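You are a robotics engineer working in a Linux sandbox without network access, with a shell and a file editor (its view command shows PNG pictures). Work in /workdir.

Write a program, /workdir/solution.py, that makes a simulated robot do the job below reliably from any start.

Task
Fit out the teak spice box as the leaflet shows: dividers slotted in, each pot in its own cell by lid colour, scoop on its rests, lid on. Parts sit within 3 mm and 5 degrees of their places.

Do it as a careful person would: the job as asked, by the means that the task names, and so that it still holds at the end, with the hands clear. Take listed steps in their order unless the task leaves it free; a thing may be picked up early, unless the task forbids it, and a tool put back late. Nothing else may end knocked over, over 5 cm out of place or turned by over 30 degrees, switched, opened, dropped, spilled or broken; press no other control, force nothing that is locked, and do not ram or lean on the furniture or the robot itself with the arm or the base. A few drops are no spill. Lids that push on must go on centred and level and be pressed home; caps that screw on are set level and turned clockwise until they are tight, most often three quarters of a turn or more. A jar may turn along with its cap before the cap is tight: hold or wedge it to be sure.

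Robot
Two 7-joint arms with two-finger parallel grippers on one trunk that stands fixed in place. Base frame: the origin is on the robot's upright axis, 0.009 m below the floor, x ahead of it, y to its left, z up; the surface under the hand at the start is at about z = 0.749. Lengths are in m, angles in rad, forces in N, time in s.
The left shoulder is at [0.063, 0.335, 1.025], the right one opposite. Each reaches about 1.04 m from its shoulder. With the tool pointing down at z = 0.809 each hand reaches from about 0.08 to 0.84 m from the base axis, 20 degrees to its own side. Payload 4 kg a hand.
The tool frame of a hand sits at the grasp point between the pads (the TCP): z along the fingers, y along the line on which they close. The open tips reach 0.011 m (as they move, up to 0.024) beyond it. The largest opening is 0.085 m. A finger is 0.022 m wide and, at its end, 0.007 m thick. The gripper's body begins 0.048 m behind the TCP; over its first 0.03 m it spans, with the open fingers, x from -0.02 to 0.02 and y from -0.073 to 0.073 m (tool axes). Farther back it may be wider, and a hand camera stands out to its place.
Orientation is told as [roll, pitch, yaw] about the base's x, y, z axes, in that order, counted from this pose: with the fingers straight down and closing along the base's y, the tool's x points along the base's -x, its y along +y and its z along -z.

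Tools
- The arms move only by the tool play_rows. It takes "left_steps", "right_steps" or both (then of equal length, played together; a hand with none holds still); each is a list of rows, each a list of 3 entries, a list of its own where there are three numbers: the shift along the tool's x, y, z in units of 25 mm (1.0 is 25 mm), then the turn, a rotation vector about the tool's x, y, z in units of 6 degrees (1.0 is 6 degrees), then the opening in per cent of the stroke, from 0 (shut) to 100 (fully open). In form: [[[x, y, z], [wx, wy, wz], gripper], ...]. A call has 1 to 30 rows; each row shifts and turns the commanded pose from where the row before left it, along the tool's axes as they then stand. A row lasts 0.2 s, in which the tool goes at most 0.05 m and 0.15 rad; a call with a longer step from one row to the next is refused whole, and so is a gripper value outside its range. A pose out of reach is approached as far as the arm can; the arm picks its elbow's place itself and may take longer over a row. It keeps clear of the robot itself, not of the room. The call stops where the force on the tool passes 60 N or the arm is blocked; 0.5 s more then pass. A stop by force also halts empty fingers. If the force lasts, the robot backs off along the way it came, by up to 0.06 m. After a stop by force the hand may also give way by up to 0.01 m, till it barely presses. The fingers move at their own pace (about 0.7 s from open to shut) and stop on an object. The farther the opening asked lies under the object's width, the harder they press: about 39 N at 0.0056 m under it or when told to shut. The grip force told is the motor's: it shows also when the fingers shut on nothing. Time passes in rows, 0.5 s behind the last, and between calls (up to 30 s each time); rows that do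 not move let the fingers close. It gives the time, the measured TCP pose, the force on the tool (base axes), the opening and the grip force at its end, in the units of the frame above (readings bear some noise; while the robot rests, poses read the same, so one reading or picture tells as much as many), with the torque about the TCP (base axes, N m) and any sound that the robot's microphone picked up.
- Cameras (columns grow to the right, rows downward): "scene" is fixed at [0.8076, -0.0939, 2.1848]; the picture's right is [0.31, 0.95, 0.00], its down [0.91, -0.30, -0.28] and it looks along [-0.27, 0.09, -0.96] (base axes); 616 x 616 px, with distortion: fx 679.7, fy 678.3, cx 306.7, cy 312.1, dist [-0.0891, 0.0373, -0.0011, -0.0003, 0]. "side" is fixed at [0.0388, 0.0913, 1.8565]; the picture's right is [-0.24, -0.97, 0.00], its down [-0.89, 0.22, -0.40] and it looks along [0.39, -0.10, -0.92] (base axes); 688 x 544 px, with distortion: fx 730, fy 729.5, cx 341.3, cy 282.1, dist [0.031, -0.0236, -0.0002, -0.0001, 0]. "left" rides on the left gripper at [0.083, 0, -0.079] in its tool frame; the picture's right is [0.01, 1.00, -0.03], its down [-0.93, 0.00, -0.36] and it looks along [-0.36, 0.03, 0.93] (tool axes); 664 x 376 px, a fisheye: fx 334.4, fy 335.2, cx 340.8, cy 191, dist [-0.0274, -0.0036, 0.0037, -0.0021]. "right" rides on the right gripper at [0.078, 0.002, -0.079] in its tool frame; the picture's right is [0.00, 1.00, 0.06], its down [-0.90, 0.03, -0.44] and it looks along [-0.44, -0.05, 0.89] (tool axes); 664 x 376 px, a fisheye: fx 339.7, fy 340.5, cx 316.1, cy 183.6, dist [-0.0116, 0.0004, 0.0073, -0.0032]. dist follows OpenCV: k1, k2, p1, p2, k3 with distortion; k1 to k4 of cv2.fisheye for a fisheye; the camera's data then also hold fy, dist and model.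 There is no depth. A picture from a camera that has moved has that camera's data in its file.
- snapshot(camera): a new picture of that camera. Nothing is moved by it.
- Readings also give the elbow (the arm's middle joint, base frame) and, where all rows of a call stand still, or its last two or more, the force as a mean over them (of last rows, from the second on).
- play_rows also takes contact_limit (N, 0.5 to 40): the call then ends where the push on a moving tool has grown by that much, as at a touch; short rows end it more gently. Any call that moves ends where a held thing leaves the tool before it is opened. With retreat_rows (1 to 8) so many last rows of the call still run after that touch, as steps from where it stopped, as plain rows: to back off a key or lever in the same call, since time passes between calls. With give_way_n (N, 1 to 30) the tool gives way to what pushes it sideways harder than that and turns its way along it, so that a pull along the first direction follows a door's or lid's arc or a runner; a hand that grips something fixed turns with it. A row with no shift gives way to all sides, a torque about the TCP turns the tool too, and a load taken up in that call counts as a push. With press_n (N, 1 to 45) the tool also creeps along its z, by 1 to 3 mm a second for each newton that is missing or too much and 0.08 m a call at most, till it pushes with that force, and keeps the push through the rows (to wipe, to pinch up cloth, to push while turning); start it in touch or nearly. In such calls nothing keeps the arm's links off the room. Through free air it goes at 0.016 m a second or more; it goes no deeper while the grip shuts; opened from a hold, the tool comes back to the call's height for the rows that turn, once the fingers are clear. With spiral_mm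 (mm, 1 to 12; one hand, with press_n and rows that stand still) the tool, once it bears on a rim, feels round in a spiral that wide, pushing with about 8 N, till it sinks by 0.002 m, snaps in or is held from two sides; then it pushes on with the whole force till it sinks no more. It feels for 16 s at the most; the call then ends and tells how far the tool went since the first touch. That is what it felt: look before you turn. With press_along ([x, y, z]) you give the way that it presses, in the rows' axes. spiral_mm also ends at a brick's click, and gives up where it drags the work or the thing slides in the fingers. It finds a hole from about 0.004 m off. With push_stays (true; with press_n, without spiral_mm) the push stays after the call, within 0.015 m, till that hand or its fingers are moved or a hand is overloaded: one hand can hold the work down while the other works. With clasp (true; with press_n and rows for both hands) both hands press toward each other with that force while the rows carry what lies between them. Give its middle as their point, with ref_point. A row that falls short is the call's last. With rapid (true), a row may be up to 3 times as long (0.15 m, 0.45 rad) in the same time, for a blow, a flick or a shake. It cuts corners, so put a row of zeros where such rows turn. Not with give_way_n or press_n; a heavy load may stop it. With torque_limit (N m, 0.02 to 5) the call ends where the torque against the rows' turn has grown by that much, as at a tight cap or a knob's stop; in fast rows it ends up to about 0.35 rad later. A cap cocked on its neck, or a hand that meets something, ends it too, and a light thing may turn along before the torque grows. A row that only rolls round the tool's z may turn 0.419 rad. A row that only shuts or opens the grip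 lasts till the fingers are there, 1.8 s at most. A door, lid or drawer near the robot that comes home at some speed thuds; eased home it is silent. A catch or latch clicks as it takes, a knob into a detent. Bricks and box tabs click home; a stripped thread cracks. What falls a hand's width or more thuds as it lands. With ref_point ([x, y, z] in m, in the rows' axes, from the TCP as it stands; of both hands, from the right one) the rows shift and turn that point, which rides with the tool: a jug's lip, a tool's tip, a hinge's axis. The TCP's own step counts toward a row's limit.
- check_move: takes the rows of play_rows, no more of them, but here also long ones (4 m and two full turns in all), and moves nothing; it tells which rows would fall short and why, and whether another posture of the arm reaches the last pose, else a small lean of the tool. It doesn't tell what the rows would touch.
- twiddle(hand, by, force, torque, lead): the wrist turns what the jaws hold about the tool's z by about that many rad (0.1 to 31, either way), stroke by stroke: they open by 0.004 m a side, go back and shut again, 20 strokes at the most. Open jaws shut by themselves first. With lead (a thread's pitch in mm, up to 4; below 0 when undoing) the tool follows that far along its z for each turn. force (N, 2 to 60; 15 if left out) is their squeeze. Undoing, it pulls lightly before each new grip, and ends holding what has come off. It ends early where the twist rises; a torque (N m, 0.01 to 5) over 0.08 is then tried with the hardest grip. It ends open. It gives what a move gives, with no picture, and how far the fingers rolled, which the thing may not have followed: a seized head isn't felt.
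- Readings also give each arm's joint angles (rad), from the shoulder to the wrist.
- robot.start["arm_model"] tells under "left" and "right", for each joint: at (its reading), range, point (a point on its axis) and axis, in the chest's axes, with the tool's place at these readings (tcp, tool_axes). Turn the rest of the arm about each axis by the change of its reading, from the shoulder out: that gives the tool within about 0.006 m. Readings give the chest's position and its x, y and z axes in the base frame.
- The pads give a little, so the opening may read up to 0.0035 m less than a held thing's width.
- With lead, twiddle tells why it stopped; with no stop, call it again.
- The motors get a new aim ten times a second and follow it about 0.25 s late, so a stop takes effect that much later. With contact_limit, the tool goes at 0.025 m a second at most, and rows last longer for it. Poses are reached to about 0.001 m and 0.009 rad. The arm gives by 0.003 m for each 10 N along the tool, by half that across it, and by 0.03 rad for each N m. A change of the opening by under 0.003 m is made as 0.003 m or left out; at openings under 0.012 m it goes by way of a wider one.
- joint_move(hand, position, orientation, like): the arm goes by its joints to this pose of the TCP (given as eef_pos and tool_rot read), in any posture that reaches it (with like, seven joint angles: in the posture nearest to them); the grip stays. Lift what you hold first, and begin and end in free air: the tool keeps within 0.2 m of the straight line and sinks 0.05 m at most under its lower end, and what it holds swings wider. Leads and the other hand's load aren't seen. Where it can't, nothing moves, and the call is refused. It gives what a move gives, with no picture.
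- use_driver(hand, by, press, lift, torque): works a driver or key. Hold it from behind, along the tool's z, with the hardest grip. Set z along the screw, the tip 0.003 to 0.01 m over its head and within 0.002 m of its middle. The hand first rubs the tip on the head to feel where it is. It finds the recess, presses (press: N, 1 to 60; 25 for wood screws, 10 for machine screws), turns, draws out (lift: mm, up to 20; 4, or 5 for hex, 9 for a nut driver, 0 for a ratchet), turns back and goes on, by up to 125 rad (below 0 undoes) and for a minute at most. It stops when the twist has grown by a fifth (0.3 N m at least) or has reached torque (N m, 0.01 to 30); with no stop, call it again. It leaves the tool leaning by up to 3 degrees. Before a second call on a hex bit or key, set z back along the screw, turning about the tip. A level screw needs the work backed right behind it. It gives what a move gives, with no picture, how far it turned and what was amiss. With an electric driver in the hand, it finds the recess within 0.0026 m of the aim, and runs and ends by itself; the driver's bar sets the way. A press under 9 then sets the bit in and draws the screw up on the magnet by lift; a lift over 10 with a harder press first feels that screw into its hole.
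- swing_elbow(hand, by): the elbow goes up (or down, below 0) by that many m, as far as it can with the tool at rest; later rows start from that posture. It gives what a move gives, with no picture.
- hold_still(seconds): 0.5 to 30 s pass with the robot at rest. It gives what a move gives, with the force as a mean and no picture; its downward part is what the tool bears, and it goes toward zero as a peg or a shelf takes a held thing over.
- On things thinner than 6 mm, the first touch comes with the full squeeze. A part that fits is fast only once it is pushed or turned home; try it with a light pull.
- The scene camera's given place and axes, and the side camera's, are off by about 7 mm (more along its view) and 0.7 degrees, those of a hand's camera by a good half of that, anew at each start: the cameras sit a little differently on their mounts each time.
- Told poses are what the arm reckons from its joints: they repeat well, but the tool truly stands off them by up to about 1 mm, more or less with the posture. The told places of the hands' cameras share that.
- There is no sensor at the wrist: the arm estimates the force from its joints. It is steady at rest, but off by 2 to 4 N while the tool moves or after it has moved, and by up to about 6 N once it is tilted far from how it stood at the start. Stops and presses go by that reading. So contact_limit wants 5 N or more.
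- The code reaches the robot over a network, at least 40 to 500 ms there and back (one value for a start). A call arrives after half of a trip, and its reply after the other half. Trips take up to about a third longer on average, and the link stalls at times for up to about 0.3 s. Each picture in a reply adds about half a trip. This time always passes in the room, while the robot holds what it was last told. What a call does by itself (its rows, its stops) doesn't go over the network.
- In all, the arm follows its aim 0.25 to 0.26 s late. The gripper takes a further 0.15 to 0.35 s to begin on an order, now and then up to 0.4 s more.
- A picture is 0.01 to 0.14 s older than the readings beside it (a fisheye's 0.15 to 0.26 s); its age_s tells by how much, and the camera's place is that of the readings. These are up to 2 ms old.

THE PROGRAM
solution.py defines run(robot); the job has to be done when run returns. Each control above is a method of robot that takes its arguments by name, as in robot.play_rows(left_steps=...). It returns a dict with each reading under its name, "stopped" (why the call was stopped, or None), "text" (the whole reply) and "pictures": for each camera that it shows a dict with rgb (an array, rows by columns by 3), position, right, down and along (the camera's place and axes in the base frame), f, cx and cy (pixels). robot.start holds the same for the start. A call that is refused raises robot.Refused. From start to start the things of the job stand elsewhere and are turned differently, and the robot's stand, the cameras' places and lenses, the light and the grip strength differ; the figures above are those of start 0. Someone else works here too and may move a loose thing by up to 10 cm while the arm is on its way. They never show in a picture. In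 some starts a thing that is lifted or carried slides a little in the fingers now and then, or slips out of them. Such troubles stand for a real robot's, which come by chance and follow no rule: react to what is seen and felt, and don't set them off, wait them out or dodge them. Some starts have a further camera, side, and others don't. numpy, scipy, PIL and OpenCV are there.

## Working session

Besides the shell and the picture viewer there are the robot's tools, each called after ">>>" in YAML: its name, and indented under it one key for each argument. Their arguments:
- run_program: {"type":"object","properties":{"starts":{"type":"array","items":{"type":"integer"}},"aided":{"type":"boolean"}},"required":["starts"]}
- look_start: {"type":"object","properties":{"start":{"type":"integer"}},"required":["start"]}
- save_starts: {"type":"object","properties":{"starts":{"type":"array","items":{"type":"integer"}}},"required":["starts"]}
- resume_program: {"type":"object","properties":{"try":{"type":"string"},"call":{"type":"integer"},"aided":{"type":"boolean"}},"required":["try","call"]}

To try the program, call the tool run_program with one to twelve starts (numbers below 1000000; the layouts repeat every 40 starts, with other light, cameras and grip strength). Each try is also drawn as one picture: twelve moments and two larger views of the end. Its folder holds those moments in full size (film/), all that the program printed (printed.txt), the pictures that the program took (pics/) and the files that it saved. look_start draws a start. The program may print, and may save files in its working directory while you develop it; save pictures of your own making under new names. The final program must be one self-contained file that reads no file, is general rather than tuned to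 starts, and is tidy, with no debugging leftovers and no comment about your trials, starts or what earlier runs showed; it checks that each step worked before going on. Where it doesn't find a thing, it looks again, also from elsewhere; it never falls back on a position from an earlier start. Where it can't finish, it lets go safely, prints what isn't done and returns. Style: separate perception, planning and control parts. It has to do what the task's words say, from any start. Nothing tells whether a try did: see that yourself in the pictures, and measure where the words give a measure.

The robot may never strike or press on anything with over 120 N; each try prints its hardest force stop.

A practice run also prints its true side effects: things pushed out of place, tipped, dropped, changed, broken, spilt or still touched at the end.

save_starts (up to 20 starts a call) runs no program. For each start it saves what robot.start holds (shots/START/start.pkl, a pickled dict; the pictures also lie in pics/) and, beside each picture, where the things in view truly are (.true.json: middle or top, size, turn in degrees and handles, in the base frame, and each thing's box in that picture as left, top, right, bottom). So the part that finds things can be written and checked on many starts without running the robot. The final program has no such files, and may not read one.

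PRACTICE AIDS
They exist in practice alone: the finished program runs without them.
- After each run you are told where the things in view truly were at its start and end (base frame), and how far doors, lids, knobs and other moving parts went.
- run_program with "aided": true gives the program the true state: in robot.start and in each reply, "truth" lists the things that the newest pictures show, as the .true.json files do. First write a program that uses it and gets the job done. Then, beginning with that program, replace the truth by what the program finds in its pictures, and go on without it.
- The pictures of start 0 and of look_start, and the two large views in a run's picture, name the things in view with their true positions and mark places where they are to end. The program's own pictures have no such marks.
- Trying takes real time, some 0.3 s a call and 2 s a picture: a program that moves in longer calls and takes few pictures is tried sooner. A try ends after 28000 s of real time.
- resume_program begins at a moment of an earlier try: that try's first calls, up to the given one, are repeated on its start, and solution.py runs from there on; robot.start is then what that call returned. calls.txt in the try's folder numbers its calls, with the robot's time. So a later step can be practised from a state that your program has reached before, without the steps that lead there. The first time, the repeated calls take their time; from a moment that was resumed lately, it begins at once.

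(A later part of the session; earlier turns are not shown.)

```bash
cd /workdir && cat src/h_hand.py src/i_look.py
```

```text
# ======================================================================================
# Control: one hand
# ======================================================================================

class Hand:
    """Moves one arm by tool frames, and keeps its readings and its camera's calibration."""

    def __init__(self, robot, side, readings):
        self.robot, self.side, self.readings = robot, side, readings
        self.reach = Reach(robot.start, side)
        self.sign = self.reach.sign
        self.mount = inverse(self.frame) @ camera_frame(robot.start["pictures"][side])
        self.correction = pose()
        self.partner = None
        self.level, self.obstacles = 0.0, Solids()      # what long moves keep above and clear of
        self.opening = min(self.width, STROKE)

    @property
    def frame(self):
        return pose(self.readings[self.side + "_eef_pos"], tool_axes(self.readings[self.side + "_tool_rot"]))

    @property
    def width(self):
        return self.readings[self.side + "_width"]

    @property
    def elbow(self):
        return np.array(self.readings[self.side + "_elbow"])

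    @property
    def is_gripping(self):
        return self.opening < self.width - 0.003

    def holds(self, width):
        return self.opening < width and -0.0039 < self.width - width < 0.003

    def skeleton(self):
        return self.reach.skeleton(self.frame, self.elbow)

    def fingers(self):
        return finger_solids(self.width).placed(self.frame)

    def arm(self):
        """The gripper's body, the wrist and the forearm."""
        elbow, wrist = self.elbow, self.reach.wrist(self.frame)
        forearm = drum(50, 0, length(wrist - elbow) / MM, pose(elbow, rotation(swing(EZ, wrist - elbow))))
        return WRIST_SOLIDS.placed(self.frame) + Solids([forearm])

    def play(self, frames, **options):
        """Goes through the frames, a row each. Returns why the robot stopped early, or None."""
        rows, before = [], self.frame
        for frame in frames:
            step = inverse(before) @ frame
            shift, turn = step[:3, 3], rotation_vector(step)
            parts = max(1, math.ceil(length(shift) / 0.049), math.ceil(length(turn) / 0.148))
            rows += [[(rotation(-turn * part / parts) @ shift / parts / 0.025).tolist(),
                      (turn / parts / (6 * DEG)).tolist(), 100 * self.opening / STROKE] for part in range(parts)]
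            before = frame
        for first in range(0, len(rows), 30):
            try:
                reply = self.robot.play_rows(**{self.side + "_steps": rows[first:first + 30]}, **options)
            except self.robot.Refused as refusal:
                return str(refusal)
            self.readings.update(reply)
            if reply["stopped"]:
                return reply["stopped"]
        return None

    def move(self, *goals, step=0.045, rest=0, **options):
        frames = [self.frame]
        for goal in goals:
            frames += self.reach.path(frames[-1], goal, step)
        return self.play(frames[1:] + frames[-1:] * rest, **options)

    def grip(self, opening):
        self.opening = float(np.clip(opening, 0, STROKE))
        self.play([self.frame] * 2)

    def squeeze(self, width):
        self.grip(width - 0.008)

    def unwind(self, goal):
        """Goes by the joints to a frame in free air, with the elbow where it belongs and the wrist in mid range."""
        angles = Rotation.from_matrix(goal[:3, :3] @ FINGERS_DOWN).as_euler("xyz")
        try:
            self.readings.update(self.robot.joint_move(hand=self.side, position=goal[:3, 3].tolist(),
                                                       orientation=angles.tolist(),
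                                                       like=self.reach.joints(goal).tolist()))
        except self.robot.Refused:
            self.move(goal)

    def easy_stretch(self, frames):
        return self.reach.easy_stretch(np.array(self.readings[self.side + "_joint angles"]), frames)

    def is_at(self, frame, tolerance=0.008):
        shift, turn = separation(self.frame, frame)
        return shift < tolerance and turn < 5 * tolerance

    def faces(self, point):
        local = carry(inverse(self.frame @ self.mount), point)
        return length(local) < 0.55 and unit(local)[2] > math.cos(14 * DEG)

    def fly(self, goal, load=np.zeros((0, 3)), step=0.045, right_of_way=True):
        """Goes over everything, with the points of its load, to the goal or as low over it as that height allows."""
        skin = np.vstack([OPEN_HAND, finger_solids(self.width).skin()[::5], load])
        first, last = self.reach.clear_way(self.frame, goal, skin, self.level, self.obstacles)
        frames = self.reach.path(first, last, step)
        if len(load) and self.easy_stretch(frames) < len(frames):
            first, last = raised(first, 0.04), raised(last, 0.04)
        stopped = None if self.is_at(first, 0.004) else self.move(first, step=0.03)
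        return stopped or self.travel(last, step, right_of_way)

    def travel(self, goal, step, right_of_way):
        """A long move through free air. The other hand makes way, and the elbow is brought back as it drifts."""
        frames = self.reach.path(self.frame, goal, step)
        swept = np.vstack([self.reach.skeleton(frame) for frame in frames[::-2]])
        if right_of_way and not self.partner.is_gripping and gap_between(swept, self.partner.skeleton()) < 0.16:
            self.partner.park()
        for _ in range(5):
            easy = self.easy_stretch(frames)
            if easy == len(frames):
                break
            stopped = self.move(frames[easy - 1], step=step) if easy > 2 else None
            if stopped:
                return stopped
            self.unwind(next((frame for frame in frames[easy:] if self.reach.spare(frame).min() > 0.06), goal))
            frames = self.reach.path(self.frame, goal, step)
        return self.play(frames + frames[-1:] * 2)

    def go_empty(self, goal, right_of_way=True):
        self.opening = STROKE
        if not self.is_at(goal):
            self.fly(goal, right_of_way=right_of_way)
        if not self.is_at(goal) and self.is_at(at_height(goal, self.frame[2, 3]), 0.02):
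            self.move(goal, rest=2)
        if not self.is_at(goal, 0.02):
            self.unwind(goal)

    def park(self):
        self.go_empty(self.reach.parked(), right_of_way=False)


# ======================================================================================
# Control: looking
# ======================================================================================

# Looks as (distance, yaw, pitch); those at a mat also tell how far ahead of its middle they aim.
CALIBRATION_LOOKS = ((0.31, 125, -15), (0.21, 85, 20), (0.36, 30, 30), (0.22, -15, 0), (0.30, -65, -10))
LEAFLET_LOOKS = (("right", 0.34, -150, -20), ("right", 0.38, -120, -10), ("left", 0.36, 110, -10))
MAT_LOOKS = ((-0.03, 0.35, -45, 15), (0.05, 0.35, 0, 12), (-0.11, 0.35, 15, 20), (-0.02, 0.35, 70, 14))
WIDE_LOOKS = ((0.38, -120, 4), (0.38, -40, 4), (0.38, 40, 4), (0.38, 120, 4))
CLOSE_RANGE = {POT: 0.21, SHORT: 0.21, LONG: 0.23, SCOOP: 0.21, LID: 0.32}
MATS = {"right": (LID, SHORT), "left": (POT, LONG, SCOOP)}
SEARCH_AREAS = ((-0.03, 0), (-0.05, 0.3), (-0.05, -0.3), (0.05, 0.56), (0.3, 0.42), (0.05, -0.56), (0.3, -0.42))


class Mishap(Exception):
    """A step did not go as planned."""


class Lookout:
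    """Takes the pictures, and keeps the scene up to date from them."""

    def __init__(self, robot, hands):
        self.robot, self.hands, self.scene = robot, hands, None
        self.variety = itertools.cycle((0, 22, -22))

    def snap(self, hand):
        picture = self.robot.snapshot(camera=hand.side)["pictures"][hand.side]
        blockers = hand.fingers() + hand.partner.fingers() + hand.partner.arm()
        return View(picture, hand.side, blockers, hand.correction)

    @staticmethod
    def aim(hand, target, distance, yaw, pitch):
        """The frame for a look. The yaw (degrees) tells how far the camera stands from ahead toward its arm's side."""
        axes = pointing_down((hand.sign * yaw - 180) * DEG, pitch * DEG)
        return looking(hand.reach, hand.mount, target, distance, axes, hand.obstacles)

    def look(self, hand, *aim):
        hand.go_empty(self.aim(hand, *aim))
        return self.snap(hand)

    def look_round(self, target, looks, hand=None, turn=0):
        """Views from several sides, their yaws counted from the arm's own bearing."""
        hand = hand or self.hands["left" if target[1] > self.scene.box.middle[1] - 0.05 else "right"]
        hand.partner.park()
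        turn += hand.sign * hand.reach.bearing(target) / DEG
        return [self.look(hand, target, distance, turn + yaw, pitch) for distance, yaw, pitch in looks]

    def look_closely(self, hand, part, yaw):
        """A look before a grasp with that yaw. A long part is seen broadside instead, so that both its ends show."""
        if part.shape in (SHORT, LONG, SCOOP):
            easiest = hand.reach.bearing(part.middle) - math.pi
            yaw = easiest + math.remainder(heading(part.frame[:3, 1]) + math.pi / 2 - easiest, math.pi)
        return self.look(hand, part.middle, CLOSE_RANGE[part.shape], hand.sign * (yaw / DEG + 180), 8)

    def watch(self, worker, frame, load):
        """Stands the other hand where it sees the load that the worker holds at that frame."""
        hand, skeleton = worker.partner, worker.reach.skeleton(frame)
        if worker.is_gripping:
            skeleton = np.vstack([skeleton, worker.skeleton()])
        post = watch_post(hand.reach, hand.mount, hand.frame, load, frame, skeleton, solids_of(self.scene.others()))
        if not hand.is_at(post, 0.03):
            hand.go_empty(post)

    def warn_hands(self):
        """Tells the hands what they have to keep above and clear of."""
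        for hand in self.hands.values():
            hand.level, hand.obstacles = self.scene.free_level(), self.scene.tall_things()

    def beside_box(self, ahead, left):
        return self.scene.box.middle + [ahead, left, 0.02]

    def get_bearings(self):
        """Finds the box and calibrates both cameras on it."""
        middle = np.array([0.55, 0.0, TABLE_GUESS + 0.03])
        for attempt in range(3):
            posts = {hand: self.aim(hand, middle + [0.04 * attempt, 0.13 * hand.sign, 0], 0.45, 60, 12)
                     for hand in self.hands.values()}
            for hand, post in posts.items():
                hand.unwind(post)
                hand.grip(STROKE)
            views = [self.snap(hand) for hand in posts]
            box = find_box(views, middle, 0.42)
            if box is None:
                continue
            self.scene = Scene(box)
            self.warn_hands()
            for hand in reversed(posts):
                hand.reach.fence_by(box)
                views += self.look_round(self.beside_box(0, 0), CALIBRATION_LOOKS, hand)
            corrections = calibrate(box, views)
            if corrections:
                for side, correction in corrections.items():
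                    self.hands[side].correction = correction
                self.scene.find_leaflet(views)
                return
        raise Mishap("the box was not found")

    def read_leaflet(self):
        for side, *aim in LEAFLET_LOOKS:
            hand, leaflet = self.hands[side], self.scene.leaflet
            self.warn_hands()
            hand.partner.park()
            target = leaflet.points((130, -30, 0)) if leaflet else self.beside_box(0.25, 0) + 0.09 * EZ
            view = self.look(hand, target, *aim)
            colours = self.scene.find_leaflet([view]) and self.scene.read_leaflet(view)
            if colours:
                return colours
        raise Mishap("the leaflet could not be read")

    def survey_mats(self):
        scene = self.scene
        centres = {side: self.beside_box(-0.05, 0.31 * hand.sign) for side, hand in self.hands.items()}
        for side, shapes in MATS.items():
            hand = self.hands[side]
            self.warn_hands()
            hand.partner.park()
            views = [self.look(hand, centres[side] + ahead * EX, *aim) for ahead, *aim in MAT_LOOKS]
            scene.review(views, centres[side], 0.22)
            scene.seek(shapes, Chart(views, centres[side], (0.33, 0.3), 1.5 * MM), LAID_OUT)
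        for side, shapes in MATS.items():
            if scene.missing().keys() & shapes:
                self.survey(centres[side], 0)
        scene.homes = [replace(part) for part in scene.parts]

    def inspect(self, point, shape, turn=0):
        """Looks closely from three sides at a spot where a missing part of the shape may lie."""
        views = self.look_round(point, [(CLOSE_RANGE[shape] + 0.025, yaw, 0) for yaw in (110, 0, -110)], turn=turn)
        half = length(shape.core[:, :3]).max() + (0.12 if shape is LID else 0.06)
        self.scene.review(views, point, 0.1)
        self.scene.seek([shape], Chart(views, point, half, 2 * MM), FALLEN)
        self.warn_hands()

    def survey(self, centre, turn, hints=()):
        """Looks over an area and follows up what may be a missing part. Tells whether the box was seen."""
        scene, centre = self.scene, np.r_[centre[:2], self.scene.table + 0.03]
        views = self.look_round(centre, WIDE_LOOKS, turn=turn)
        box_seen = scene.review(views, centre, 0.24)
        chart = Chart(views, centre, 0.3, 3 * MM)
        for shape in scene.missing():
            leads = scene.leads(shape, chart) + [hint for hint in hints if hint.shape is shape]
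            for lead in spread_out(leads, 0.05):
                if shape in scene.missing():
                    self.inspect(lead.middle, shape, turn)
        return box_seen

    def search(self, place, gone):
        """Surveys round a part that has gone, then the box, then the whole table until there is a part for the place."""
        scene, turn = self.scene, next(self.variety)
        if gone and self.survey(gone.middle, turn, [gone]) and not scene.missing():
            return
        for area in SEARCH_AREAS:
            self.survey(self.beside_box(*area), turn)
            if scene.part_at(place) or any(map(place.suits, scene.loose())):
                return

    def check_pots(self):
        """Looks whether every pot is still in its cell."""
        views = self.look_round(self.beside_box(0, 0), WIDE_LOOKS[1:3])
        if not self.scene.review(views, self.scene.box.middle, 0.0):
            raise Mishap("the box is not seen where it was")
        for pot in self.scene.of_shape(POT):
            frame = pot.frame
            if self.scene.track(pot, views) is False:
                self.scene.lose(pot)
            pot.frame = frame
        if POT in self.scene.missing():
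            raise Mishap("a pot is not seen in its cell")
```

```bash
cd /workdir && cat src/f_reach.py src/g_plan.py
```

```text
# ======================================================================================
# Planning: reach and paths
# ======================================================================================

def pointing_down(yaw, pitch=0.0):
    return rotation(yaw * EZ) @ rotation(pitch * EY) @ FINGERS_DOWN


def gap_between(points, others):
    return length(points[:, None] - others).min()


class Reach:
    """Where one arm works at ease, judged by its joint angles with the elbow up.

    A rack hangs on the wall beside the left shoulder, so that arm leans its elbow inward and stays behind a fence.
    """

    def __init__(self, start, side):
        model = start["arm_model"][side]
        self.sign, self.elbow_in = (1, 24 * DEG) if side == "left" else (-1, 0.0)
        self.points, self.axes = np.add(model["point"], start["chest position"]), unit(np.array(model["axis"]))
        self.angles = np.array(model["at"])
        self.tool = pose(np.add(model["tcp"], start["chest position"]), tool_axes(start[side + "_tool_rot"]))
        self.shoulder = self.points[1]
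        self.upper, self.fore, self.hand = length(np.diff([*self.points[1::2], self.tool[:3, 3]], axis=0))
        self.limits = np.array(model["range"])[:, 1]
        self.nearest = length(self.upper * EX + self.fore * rotation(self.limits[3] * EZ)[:, 0]) + 0.012
        self.farthest = self.upper + self.fore - 0.012
        self.fence = np.array([0.55, self.shoulder[1] - 0.015])

    def fence_by(self, box):
        """Sets the fence's corner by the box, which tells where in the room the robot stands."""
        self.fence = np.array([box.middle[0] - 0.19, max(box.middle[1] + 0.385, self.fence[1])])

    def overhang(self, point):
        if self.sign < 0:
            return -1.0
        return point[1] - self.fence[1] - np.clip(point[0] - self.fence[0], 0, 0.17)

    def wrist(self, frame):
        return frame[:3, 3] - self.hand * frame[:3, 2]

    def bearing(self, point):
        return heading(point - self.shoulder)

    def margin(self, frame):
        span = length(self.wrist(frame) - self.shoulder)
        return min(span - self.nearest, self.farthest - span)

    def _elbow_axes(self, frame):
        """Toward the wrist, and square to that upward and inward."""
        ahead = unit(self.wrist(frame) - self.shoulder)
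        inward = unit(np.cross(ahead, EZ))
        return np.array([ahead, np.cross(inward, ahead), self.sign * inward])

    def _links(self, frame):
        """The upper arm and the forearm, with the elbow where it belongs."""
        axes = self._elbow_axes(frame)
        span = np.clip(length(self.wrist(frame) - self.shoulder), self.nearest, self.farthest)
        along = (span ** 2 + self.upper ** 2 - self.fore ** 2) / (2 * span)
        off = math.sqrt(self.upper ** 2 - along ** 2)
        upper = np.array([along, off * math.cos(self.elbow_in), off * math.sin(self.elbow_in)]) @ axes
        return np.array([upper, span * axes[0] - upper])

    def skeleton(self, frame, elbow=None):
        """Points along the arm, the hand and its camera."""
        elbow = self.shoulder + self._links(frame)[0] if elbow is None else elbow
        corners = [self.shoulder, elbow, self.wrist(frame), *carry(frame, [(0, 0, -0.03), (0.08, 0, -0.09)])]
        return np.vstack([np.linspace(first, second, 8) for first, second in zip(corners, corners[1:])])

    def joints(self, frame):
        links = unit(self._links(frame))
        bend = swing(*links)
        upper, fore = (np.c_[np.cross(unit(bend), link), unit(bend), link] for link in links)
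        first, last = (Rotation.from_matrix(turn).as_euler("ZYZ")
                       for turn in (upper, fore.T @ frame[:3, :3] * [-1, -1, 1]))
        return np.r_[first, length(bend), last] * [-self.sign, 1, self.sign, 1, self.sign, 1, self.sign]

    def spare(self, frame):
        """How far each joint stays from its end."""
        return self.limits - np.abs(self.joints(frame))

    def strain(self, frame):
        """0 at ease, about 1 close to a joint's end or in an awkward posture, infinite out of reach."""
        margin, wrist = self.margin(frame), self.wrist(frame)
        overhang, crowding = self.overhang(wrist), 0.24 - length((wrist - self.shoulder * [1, -1, 1])[:2])
        if margin < 0 or overhang > 0.005 or crowding > 0:
            return math.inf
        joints = self.joints(frame)
        spare = self.limits - np.abs(joints)
        forward = joints[1] * math.cos(self.sign * joints[0] + self.bearing(wrist))
        troubles = [1 - margin / 0.04, 1.3 - spare[5] / 0.25, 1.3 - spare[6] / 0.55, 1.5 - joints[5] / 0.2,
                    1 - forward / 0.12, 0.5 + overhang / 0.03, 1 + crowding / 0.05]
        return (np.maximum(troubles, 0) ** 2).sum() if spare.min() > 0.03 else math.inf

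    def _forward(self, angles):
        """The tool's frame at the joint angles, with the places and axes of the joints."""
        chain, points, axes = pose(), [], []
        for point, axis, change in zip(self.points, self.axes, angles - self.angles):
            points.append(carry(chain, point))
            axes.append(chain[:3, :3] @ axis)
            chain = chain @ pose(point) @ turned(axis * change) @ pose(-point)
        return chain @ self.tool, np.array(points), np.array(axes)

    def easy_stretch(self, angles, frames):
        """How many of the frames the arm follows, moving its joints the least, before its elbow has drifted off."""
        for count, frame in enumerate(frames):
            for share in (0.4, 1.0, 1.0):
                tool, points, axes = self._forward(angles)
                jacobian = np.c_[np.cross(axes, tool[:3, 3] - points), axes].T
                angles = angles + share * np.linalg.lstsq(jacobian, difference(frame, tool), rcond=1e-3)[0]
            _, upward, inward = self._elbow_axes(frame) @ (points[3] - self.shoulder)
            drift = (math.atan2(inward, upward) - self.elbow_in) / DEG
            cramped = (self.limits - np.abs(angles)).min() < (0.05 if abs(drift) > 5 else 0.0)
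            if abs(drift) > 32 or cramped or (drift < -5 and self.overhang(points[3]) > 0):
                return count
        return len(frames)

    def split(self, frame):
        """The tool's yaw, counted within the wrist's range, and its lean as a rotation vector in the yawed axes."""
        slant, bearing = swing(-EZ, frame[:3, 2]), self.bearing(self.wrist(frame))
        yaw = heading(-rotation(-slant) @ frame[:3, 0])
        return (yaw - bearing) % (-2 * math.pi) + bearing, rotation(-yaw * EZ) @ slant

    def drawn_in(self, frame, slack=0.005, over_fence=0.005):
        """The frame, shifted level until the wrist gets there and is behind the fence."""
        frame = pose(-max(self.overhang(self.wrist(frame)) - over_fence, 0) * EY) @ frame
        wrist = self.wrist(frame) - self.shoulder
        span = np.clip(length(wrist), self.nearest - slack, self.farthest + slack)
        level = wrist * [1, 1, 0]
        return pose(unit(level) * math.sqrt(max(span ** 2 - wrist[2] ** 2, 1e-4)) - level) @ frame

    def path(self, start, goal, step):
        """Frames from start to goal, at most a step apart, that set off and arrive softly."""
        first, last = (np.hstack([frame[:3, 3], *self.split(frame)]) for frame in (start, goal))
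        change = last - first
        if separation(start, goal)[1] < 0.6:
            change[3] = math.remainder(change[3], 2 * math.pi)
        even = max(length(change[:3]) / step, (abs(change[3]) + length(change[4:])) / 0.13, 1.0)
        count = math.ceil(even) + (4 if even > 2 else 2)
        speeds = np.minimum(np.minimum(np.arange(1, count + 1), np.arange(count, 0, -1)), 3)
        states = first + np.outer(np.cumsum(speeds) / speeds.sum(), change)
        frames = [pose(state[:3], rotation(state[3] * EZ) @ rotation(state[4:]) @ FINGERS_DOWN) for state in states]
        return [self.drawn_in(frame) for frame in frames[:-1]] + [self.drawn_in(goal, 0.011, 0.03)]

    def clear_way(self, start, goal, skin, level, obstacles):
        """The two frames, raised so that between them the skin (points in the tool's frame) clears level and obstacles."""
        for least in level + np.arange(0, 0.26, 0.02):
            ends = [raised(frame, max(0.0, least - carry(frame, skin)[:, 2].min())) for frame in (start, goal)]
            swept = np.array([carry(frame, skin) for frame in [ends[0], *self.path(*ends, 0.03)]])
            rooms = obstacles.distance(swept).reshape(swept.shape[:2]).min(1)
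            if swept[..., 2].min() > level - 0.004 and rooms.min() > 0.7 * min(rooms[0], rooms[-1], 0.04):
                break
        return ends

    def parked(self):
        """High above the table, out of the other arm's way."""
        axes = rotation(-55 * DEG * EY) @ pointing_down(-math.pi)
        return pose(self.shoulder + [0.41, -0.04, 0.46] + self.hand * axes[:, 2], axes)


def facing(mount, target, distance, axes):
    """The tool's frame, with these axes, whose camera looks at the target."""
    sight = mount[:3, :3] @ unit(np.array([0, -0.05, 1]))
    return pose(target - axes @ (mount[:3, 3] + distance * sight), axes)


def looking(reach, mount, target, distance, axes, obstacles):
    """A frame that faces the target, swung about it and drawn back as far as reach and obstacles demand."""
    hinge, best = unit(np.cross(EZ, target - reach.shoulder)), (4.0, reach.parked())
    changes = itertools.product(range(-54, 55, 3), range(0, 37, 6), range(-60, 61, 30), (0, 0.08, 0.16))
    for out, inward, spin, back in sorted(changes, key=lambda change: length(np.multiply(change, (1, 1, 0.8, 400)))):
        turn = rotation((out * hinge + reach.sign * inward * EX) * DEG) @ rotation(spin * DEG * EZ)
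        frame = facing(mount, target, distance + back, turn @ axes)
        strain = reach.strain(frame) + 0.8 * (reach.margin(frame) < 0.025)
        if strain < best[0] and obstacles.near(frame[:3, 3], 0.2).distance(carry(frame, OPEN_HAND)).min() > 0.025:
            best = (strain, frame)
        if best[0] < 0.8:
            break
    return best[1]


def watch_post(reach, mount, now, load, worker, worker_skeleton, obstacles):
    """A frame that faces the other hand's load from the side, as squarely to that hand's pads as there is room for."""
    options, target, screen = [], load.middle, WRIST_SOLIDS.placed(worker)
    for azimuth, pitch, distance in itertools.product(range(15, 166, 15), (-30, -18, -5, 8), (0.32, 0.39, 0.48)):
        frame = facing(mount, target, distance, pointing_down((reach.sign * azimuth - 180) * DEG, pitch * DEG))
        eye = carry(frame, mount[:3, 3])
        sight = unit(target - eye)
        cost = 8 * distance - 2 * abs(sight @ worker[:3, 1]) - sight[2] + 3 * screen.hide(eye, load.core(), 0.01).mean()
        options += [(cost + abs(roll) / 120, facing(mount, target, distance, rotation(roll * DEG * sight) @ frame[:3, :3]))
                    for roll in range(-90, 91, 45)]
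    best = (math.inf, reach.parked())
    for cost, frame in sorted(options, key=lambda option: option[0]):
        if cost >= best[0]:
            break
        troubles = [(0.25 - gap_between(reach.skeleton(frame), worker_skeleton)) / 0.035,
                    (0.46 - length(reach.wrist(frame) - reach.shoulder)) / 0.08]
        cost += 3 * reach.strain(frame) + (np.maximum(troubles, 0) ** 2).sum() + 0.4 * separation(frame, now)[1]
        if cost < best[0] and obstacles.near(frame[:3, 3], 0.2).distance(carry(frame, OPEN_HAND)).min() > 0.04:
            best = (cost, frame)
    return best[1]


# ======================================================================================
# Planning: places and grasps
# ======================================================================================

HANDOVER_COST = 3.0
HANDOVER_GAP = 8 * MM       # between the part and each open finger
HANDOVER_RUN = 0.1          # of the straight way by which a hand comes and goes


@dataclass(eq=False)
class Place:
    """Where a part belongs in the box, and how far above that it starts to enter (mm at scale 1)."""
    shape: Shape
    position: tuple
    entry: float
    title: str
    label: str = ""
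    drop: float = 0.0       # how far above it the fingers have to let go

    def frame(self, box):
        return pose(box.points(self.position), box.frame[:3, :3])

    def hover(self, scale):
        """How far above it a part is held while it is lined up."""
        return (POT_HEIGHT if self.shape is POT else self.entry) * scale * MM + 0.012

    def suits(self, part):
        return part.shape is self.shape and part.label == self.label

    def has(self, part, box):
        """Whether the part sits here, as closely as pictures tell."""
        if not self.suits(part):
            return False
        home = replace(part, frame=nearest_twin(self.frame(box), part))
        change = difference(part.frame, home.frame)
        aside, turn = (2.5, 3.5) if self.shape is SCOOP else (4, 5)       # walls hold the others closer than that
        corners = self.shape.edges[:, :3] / MM
        rise = np.abs(part.points(corners) - home.points(corners))[:, 2].max()
        return length(change[:2]) < aside * MM and rise < 6 * MM and length(change[3:]) < turn * DEG


def places(colours):
    """The leaflet's steps in their order."""
    shorts = [Place(SHORT, (GRID_X, y, FLOOR), RIM - FLOOR, f"{name} short divider")
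              for name, y in (("right", -PITCH), ("middle", 0), ("left", PITCH))]
    longs = [Place(LONG, (GRID_X + x, 0, FLOOR), RIM - FLOOR, f"{name} long divider")
             for name, x in (("back", PITCH / 2), ("front", -PITCH / 2))]
    pots = [Place(POT, (GRID_X + (1 - row) * PITCH, (column - 1.5) * PITCH, FLOOR), RIM - FLOOR, f"{name} pot", name)
            for (row, column), name in zip(itertools.product(range(3), range(4)), colours)]
    return shorts + longs + pots + [Place(SCOOP, (TROUGH_X, 0, SCOOP_AXIS_Z), 8, "scoop", drop=5 * MM),
                                    Place(LID, (0, 0, LEDGE), RIM - LEDGE, "lid")]


def twins(frame, shape):
    """The poses in which a part of the shape fills a place."""
    turns = {POT: range(0, 360, 15), SHORT: (90, 270), SCOOP: (0,)}.get(shape, (0, 180))
    return [frame @ turned(turn * DEG * EZ) for turn in turns]


def nearest_twin(frame, part):
    if part.shape is POT:
        return pose(frame[:3, 3], rotation(swing(part.frame[:3, 2], frame[:3, 2])) @ part.frame[:3, :3])
    return min(twins(frame, part.shape), key=lambda twin: separation(twin, part.frame)[1])


@dataclass
class Grip:
    """A spot on a part for the finger tips (mm at scale 1). The hand comes down its z and closes along its y."""
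    cost: float
    spot: np.ndarray
    width: float
    most_tilt: int
    spins: tuple = (0, 180)


def grips(shape):
    if shape is LID:
        return [Grip(0, pose((KNOB_TOP - 21) * EZ), 2 * KNOB_RADIUS, 30, range(0, 360, 30))]
    if shape is POT:
        side, ends = turned(90 * DEG * EY), turned(90 * DEG * EY) @ turned(90 * DEG * EZ)
        return [Grip(0, pose((POT_HEIGHT - 16) * EZ), 2 * CAP_RADIUS, 50, (0,)),
                Grip(0, pose((-12, 0, 17)) @ side, 2 * POT_RADIUS, 30),
                Grip(0, pose(22 * EZ) @ turned(math.pi * EY), 2 * POT_RADIUS, 40, (0,)),
                Grip(3, pose((-10, 0, POT_HEIGHT / 2)) @ ends, POT_HEIGHT, 0)]

    def across(height, along, roll, depth):
        return pose((0, along, height)) @ turned(roll * DEG * EY) @ pose(-depth * EZ) @ turned(90 * DEG * EZ)

    if shape is SCOOP:
        rolls = (-14, -7, 0, 7, 14, *range(24, 337, 12))
        return [Grip(abs(along + 5) / 20 + min(abs(roll), 14) / 14 + spin / 90,
                     across(0, along, roll, 4.5), 2 * HANDLE_RADIUS, 20, (spin,))
                for along, roll, spin in itertools.product((-5, 3, -20, 30, 54), rolls, (0, 180))]
    alongs = (0, 10, -10, 18, -18, 21, -21, 31, -31, 48, -48)
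    by_faces = [Grip((along / 22) ** 2 + (2 - depth) / 12, across(15, along, roll, depth), 2 * DIVIDER_HALF, 40)
                for along, roll, depth in itertools.product(alongs, (0, 180), (2, -3, -6))]
    by_edges = [Grip((along / 30) ** 2 + (5 - depth) / 2, across(15, along, roll, depth), DIVIDER_HEIGHT, 0)
                for along, roll, depth in itertools.product(alongs, (90, 270), (5, 2.5, 1.5))]
    return by_faces + by_edges


@dataclass
class Hold:
    """The tool's frame in a part's, and the part's width between the fingers."""
    cost: float
    frame: np.ndarray
    width: float


@functools.cache
def holds(shape, scale):
    """All ways to hold a part of the shape, the best first."""
    found = []
    for grip in grips(shape):
        spot, width = pose(grip.spot[:3, 3] * scale * MM, grip.spot[:3, :3]), grip.width * scale * MM
        for spin, tilt in itertools.product(grip.spins, range(-grip.most_tilt, grip.most_tilt + 1, 10)):
            axes = pointing_down(spin * DEG, tilt * DEG)
            tips = 8 * MM * abs(math.sin(tilt * DEG)) * EZ + 6 * MM * axes[:, 2] * [1, 1, 0]
            frame = spot @ pose(tips - tip_reach(width) * axes[:, 2], axes)
            found.append(Hold(grip.cost + (tilt / 35) ** 2, frame, width))
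    return sorted(found, key=lambda hold: hold.cost)


@functools.cache
def finger_skin(opening):
    return finger_solids(opening).skin()


def backed_off(frame, distance):
    """The tool's frame drawn back as nearly upward as the planes of its pads allow."""
    return pose(distance * unit(EZ - frame[2, 1] * frame[:3, 1])) @ frame


@dataclass
class Stance:
    """A frame of one hand's tool at a part, with the gap that each finger leaves to it when open."""
    cost: float
    side: str = ""
    hold: Hold = None
    frame: np.ndarray = None
    gap: float = 0.0


@dataclass
class Transfer:
    """A part's way from where it lies to a goal. If it changes hands, the meeting is its frame at that moment."""
    cost: float
    part: Thing = None
    take: Stance = None
    put: Stance = None
    meeting: np.ndarray = None


class GraspPlanner:
    """Chooses how one hand takes a part and puts it down, by the arm's ease and the room round the fingers."""

    GAPS = np.array([12, 9, 6, 4, 2.5]) * MM
    LIFT = 0.09
    WRIST = WRIST_SOLIDS.skin()

    def __init__(self, scene, part, side, reach):
        self.part, self.side, self.reach = part, side, reach
        self.obstacles = solids_of(scene.others(part)) + scene.fixtures()
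        on_table = part.lowest() < scene.table + 4 * MM and part.middle[2] < scene.table + 13 * MM
        self.ground = scene.table + (0 if on_table else MAT)
        self.holds = holds(part.shape, part.scale)

    def improve(self, best, goals, surcharge):
        """A transfer by this hand to one of the goals that costs less than the best so far, or else that one."""
        for hold in self.holds:
            cost = hold.cost + surcharge
            if cost >= best.cost:
                break
            put = self.put(hold, goals, best.cost - cost)
            if put.frame is None:
                continue
            take = self.take(hold, best.cost - cost - put.cost, put.frame)
            if cost + take.cost + put.cost < best.cost:
                best = Transfer(cost + take.cost + put.cost, self.part, take, put)
        return best

    def put(self, hold, goals, limit=math.inf):
        return self._best_stance(hold, [(0, goal @ hold.frame) for goal in goals], limit, 3.5 * MM, None)

    def take(self, hold, limit=math.inf, onward=None):
        """The best stance for a hold. A leaning divider may be taken askew, as the fingers set it right."""
        part = self.part
        starts = twins(part.frame, POT) if part.shape is POT else [part.frame]
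        options = [(0, start @ hold.frame) for start in starts]
        if part.shape in DIVIDERS and abs(part.frame[2, 0] * part.frame[2, 2]) > 0.05:
            tips = pose(carry(options[0][1], (tip_reach(hold.width) - 0.004) * EZ))
            options += [((skew / 14) ** 2, tips @ turned(skew * DEG * part.frame[:3, 1]) @ inverse(tips) @ options[0][1])
                        for skew in (-28, -19, -10, 10, 19, 28)]
        return self._best_stance(hold, options, limit, 6 * MM, onward)

    def _best_stance(self, hold, options, limit, wanted_room, onward):
        best = Stance(math.inf)
        efforts = [(skew + self._effort(frame, onward), skew, frame) for skew, frame in options]
        for effort, skew, frame in sorted(efforts, key=lambda item: item[0]):
            if not effort < min(best.cost, limit):
                break
            obstacles = self.obstacles + self.part.solids() if skew else self.obstacles
            room, gap = self._room(frame, hold.width, wanted_room, obstacles)
            cost = effort + 8 * max(0.0, 1 - room / wanted_room) ** 2 if room > -MM else math.inf
            if cost < best.cost:
                best = Stance(cost, self.side, hold, frame, gap)
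        return best

    def _effort(self, frame, onward):
        if frame[2, 2] > -0.45:
            return math.inf
        reach, yaw = self.reach, self.reach.split(frame)[0]
        roll = yaw - reach.bearing(reach.wrist(frame)) + math.pi
        spin = 0.0 if onward is None else yaw - reach.split(onward)[0]
        strain = max(reach.strain(frame), reach.strain(raised(frame, self.LIFT)))
        toward_partner = max(0.0, reach.sign * frame[1, 2])
        return 2 * strain + 0.1 * roll ** 2 + 0.04 * spin ** 2 + (1 + frame[2, 2]) + 2 * toward_partner

    def _room(self, frame, width, wanted, obstacles):
        """The least room on either side of the fingers, with the gap that makes it largest."""
        best, wrist = (-math.inf, 0.0), carry(frame, self.WRIST)
        around = min(obstacles.near(frame[:3, 3], 0.2).distance(wrist).min(), wrist[:, 2].min() - self.ground - 0.015) / 2
        close = obstacles.near(frame[:3, 3], 0.08)
        sinking = tip_reach(width) * frame[2, 2]
        for gap in self.GAPS[(self.GAPS <= 2 * wanted) & (width + 2 * self.GAPS < STROKE)]:
            skin = carry(frame, finger_skin(width + 2 * gap))
            lowest = skin[:, 2].min() + sinking - tip_reach(width + 2 * gap) * frame[2, 2]
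            if best[0] < min(gap, wanted, around) and lowest > self.ground - 0.6 * MM:
                best = max(best, (min(gap, around, close.distance(skin).min()), gap))
        return best


def hands_fit(first, second):
    """Whether two hands can share a part with these holds, and each draw back from it."""
    relative = inverse(first.frame) @ second.frame
    bodies = np.array([(0, 0, -0.065), (0, 0, -0.12), (0.075, 0, -0.09)])
    if gap_between(bodies, carry(relative, bodies)) < 0.1:
        return False
    solids = WRIST_SOLIDS + finger_solids(first.width + 2 * HANDOVER_GAP)
    fingers, wrist = (carry(relative, skin) for skin in (finger_skin(second.width + 2 * HANDOVER_GAP), GraspPlanner.WRIST))
    shifts = [0 * EZ, 0.02 * EZ, 0.04 * EZ, -0.02 * relative[:3, 2], -0.04 * relative[:3, 2]]
    return all(solids.distance(fingers + shift).min() > 0.008 and solids.distance(wrist + shift).min() > 0.014
               for shift in shifts)


def best_meeting(planners, stances, level):
    """Where above the level a part is passed between the hands most easily: (cost, the part's frame)."""
    part, tools = planners[0].part, [stance.hold.frame for stance in stances]
    across = unit(sum(planner.reach.sign * tool[:3, 2] for planner, tool in zip(planners, tools)))
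    centred = turned(swing(across + 1e-6, -EY)) @ pose(-(tools[0] + tools[1])[:3, 3] / 2)
    skin = np.vstack([part.shape.solids.skin() * part.scale] + [carry(tool, OPEN_HAND) for tool in tools])
    best = (math.inf, None)
    for spin, yaw, roll in itertools.product(range(0, 360, 15), (0, -25, 25), (0, -20, 20)):
        frame = pose(0.44 * EX) @ turned(np.array([roll, 0, yaw]) * DEG) @ turned(spin * DEG * EY) @ centred
        frame = raised(frame, level - carry(frame, skin)[:, 2].min())
        if all((frame @ tool)[2, 2] < 0.1 for tool in tools):
            cost = sum(planner.reach.strain(frame @ tool @ pose(back * EZ)) + (frame @ tool)[2, 2] / 2 + 0.5
                       for planner, tool in zip(planners, tools) for back in (0, -HANDOVER_RUN))
            best = min(best, (cost + (abs(yaw) + abs(roll)) / 100, frame), key=lambda option: option[0])
    return best


def improve_by_handover(best, giver, taker, goals, level):
    """A transfer in which the part changes hands in the air, if that costs less than the best so far."""
    takes = [stance for stance in map(giver.take, giver.holds) if stance.hold]
    puts = [stance for stance in (taker.put(hold, goals) for hold in taker.holds if takes) if stance.hold]
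    if giver.part.shape is POT:
        puts = [replace(put, hold=replace(put.hold, frame=turned(spin * DEG * EZ) @ put.hold.frame))
                for put in puts for spin in range(0, 360, 90)]
    pairs = sorted(((HANDOVER_COST + take.cost + take.hold.cost + put.cost + put.hold.cost, take, put)
                    for take, put in itertools.product(takes, puts)), key=lambda pair: pair[0])
    fitting = (pair for pair in pairs if pair[0] < best.cost and hands_fit(pair[1].hold, pair[2].hold))
    for cost, take, put in itertools.islice(fitting, 24):
        strain, meeting = best_meeting((giver, taker), (take, put), level)
        if cost + strain < best.cost:
            best = Transfer(cost + strain, giver.part, take, put, meeting)
    return best


def plan_transfer(scene, reaches, parts, goals):
    """The easiest way to bring one of the parts to one of the goals, or None."""
    planners = [[GraspPlanner(scene, part, side, reach) for side, reach in reaches.items()] for part in parts]
    crossings = [(1.2 * (planner.reach.sign * (planner.part.middle - scene.box.middle)[1] < 0), planner)
                 for planner in itertools.chain(*planners)]
    best = Transfer(math.inf)
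    for crossing, planner in sorted(crossings, key=lambda item: item[0]):
        best = planner.improve(best, goals, crossing)
    for pair in planners:
        part = pair[0].part
        if part.shape is not LID and best.cost > HANDOVER_COST and not (best.part and is_standing(best.part)):
            for giver, taker in itertools.permutations(pair):
                best = improve_by_handover(best, giver, taker, goals, scene.table + 0.12)
    return best if best.part else None


def plan_touch(scene, reaches, parts, goals):
    """A transfer that stays where it is: the easiest hold with upright pads on a part that lies about at a goal."""
    planners = [GraspPlanner(scene, part, side, reach) for part in parts for side, reach in reaches.items()]
    best = Transfer(math.inf)
    for planner in planners:
        for hold in (hold for hold in planner.holds if abs(hold.frame[2, 1]) < 0.01):
            stance = planner.put(hold, goals, best.cost)
            cost = stance.cost + hold.cost + 10 * abs(hold.frame[2, 0])
            if cost < best.cost:
                best = Transfer(cost, planner.part, stance, stance)
    return best if best.part else None


def parts_for(scene, place):
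    """The parts to choose from next. What lies in the way to the place comes first, then what has fallen on the box."""
    seat = twins(place.frame(scene.box), place.shape)[0]
    way = solids_of(Thing(place.shape, raised(seat, height), scene.box.scale) for height in (0, 0.025, 0.05))
    suitable = [part for part in scene.loose() if place.suits(part)]
    strangers = [part for part in scene.loose()
                 if part not in suitable and way.distance(part.solids().skin()).min() < 0]
    return strangers[:1] or [part for part in suitable if scene.is_in_box(part)] or suitable


def spare_places(scene, part):
    """Free places where parts like this one were laid out: its poses standing there, then lying there as it does now."""
    others = solids_of(scene.others())
    free = [home for home in scene.homes if home.shape is part.shape and lean(home.frame) < 3 * DEG
            and others.distance(home.solids().skin()).min() > 0]
    standing = [twin for home in free for twin in twins(home.frame, part.shape)]
    foot = np.r_[part.middle[:2], part.lowest()]
    lying = [pose([*home.middle[:2], home.lowest()], rotation(turn * DEG * EZ)) @ pose(-foot) @ part.frame
             for home in free for turn in range(0, 360, 30) if part.shape is POT]
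    return standing, lying


def refuge_for(scene, transfer, reach):
    """A frame at which the hand that puts the part could set it down instead."""
    put = transfer.put
    spare = GraspPlanner(scene, transfer.part, put.side, reach).put(put.hold, spare_places(scene, transfer.part)[0])
    return (spare if spare.hold else put).frame
```

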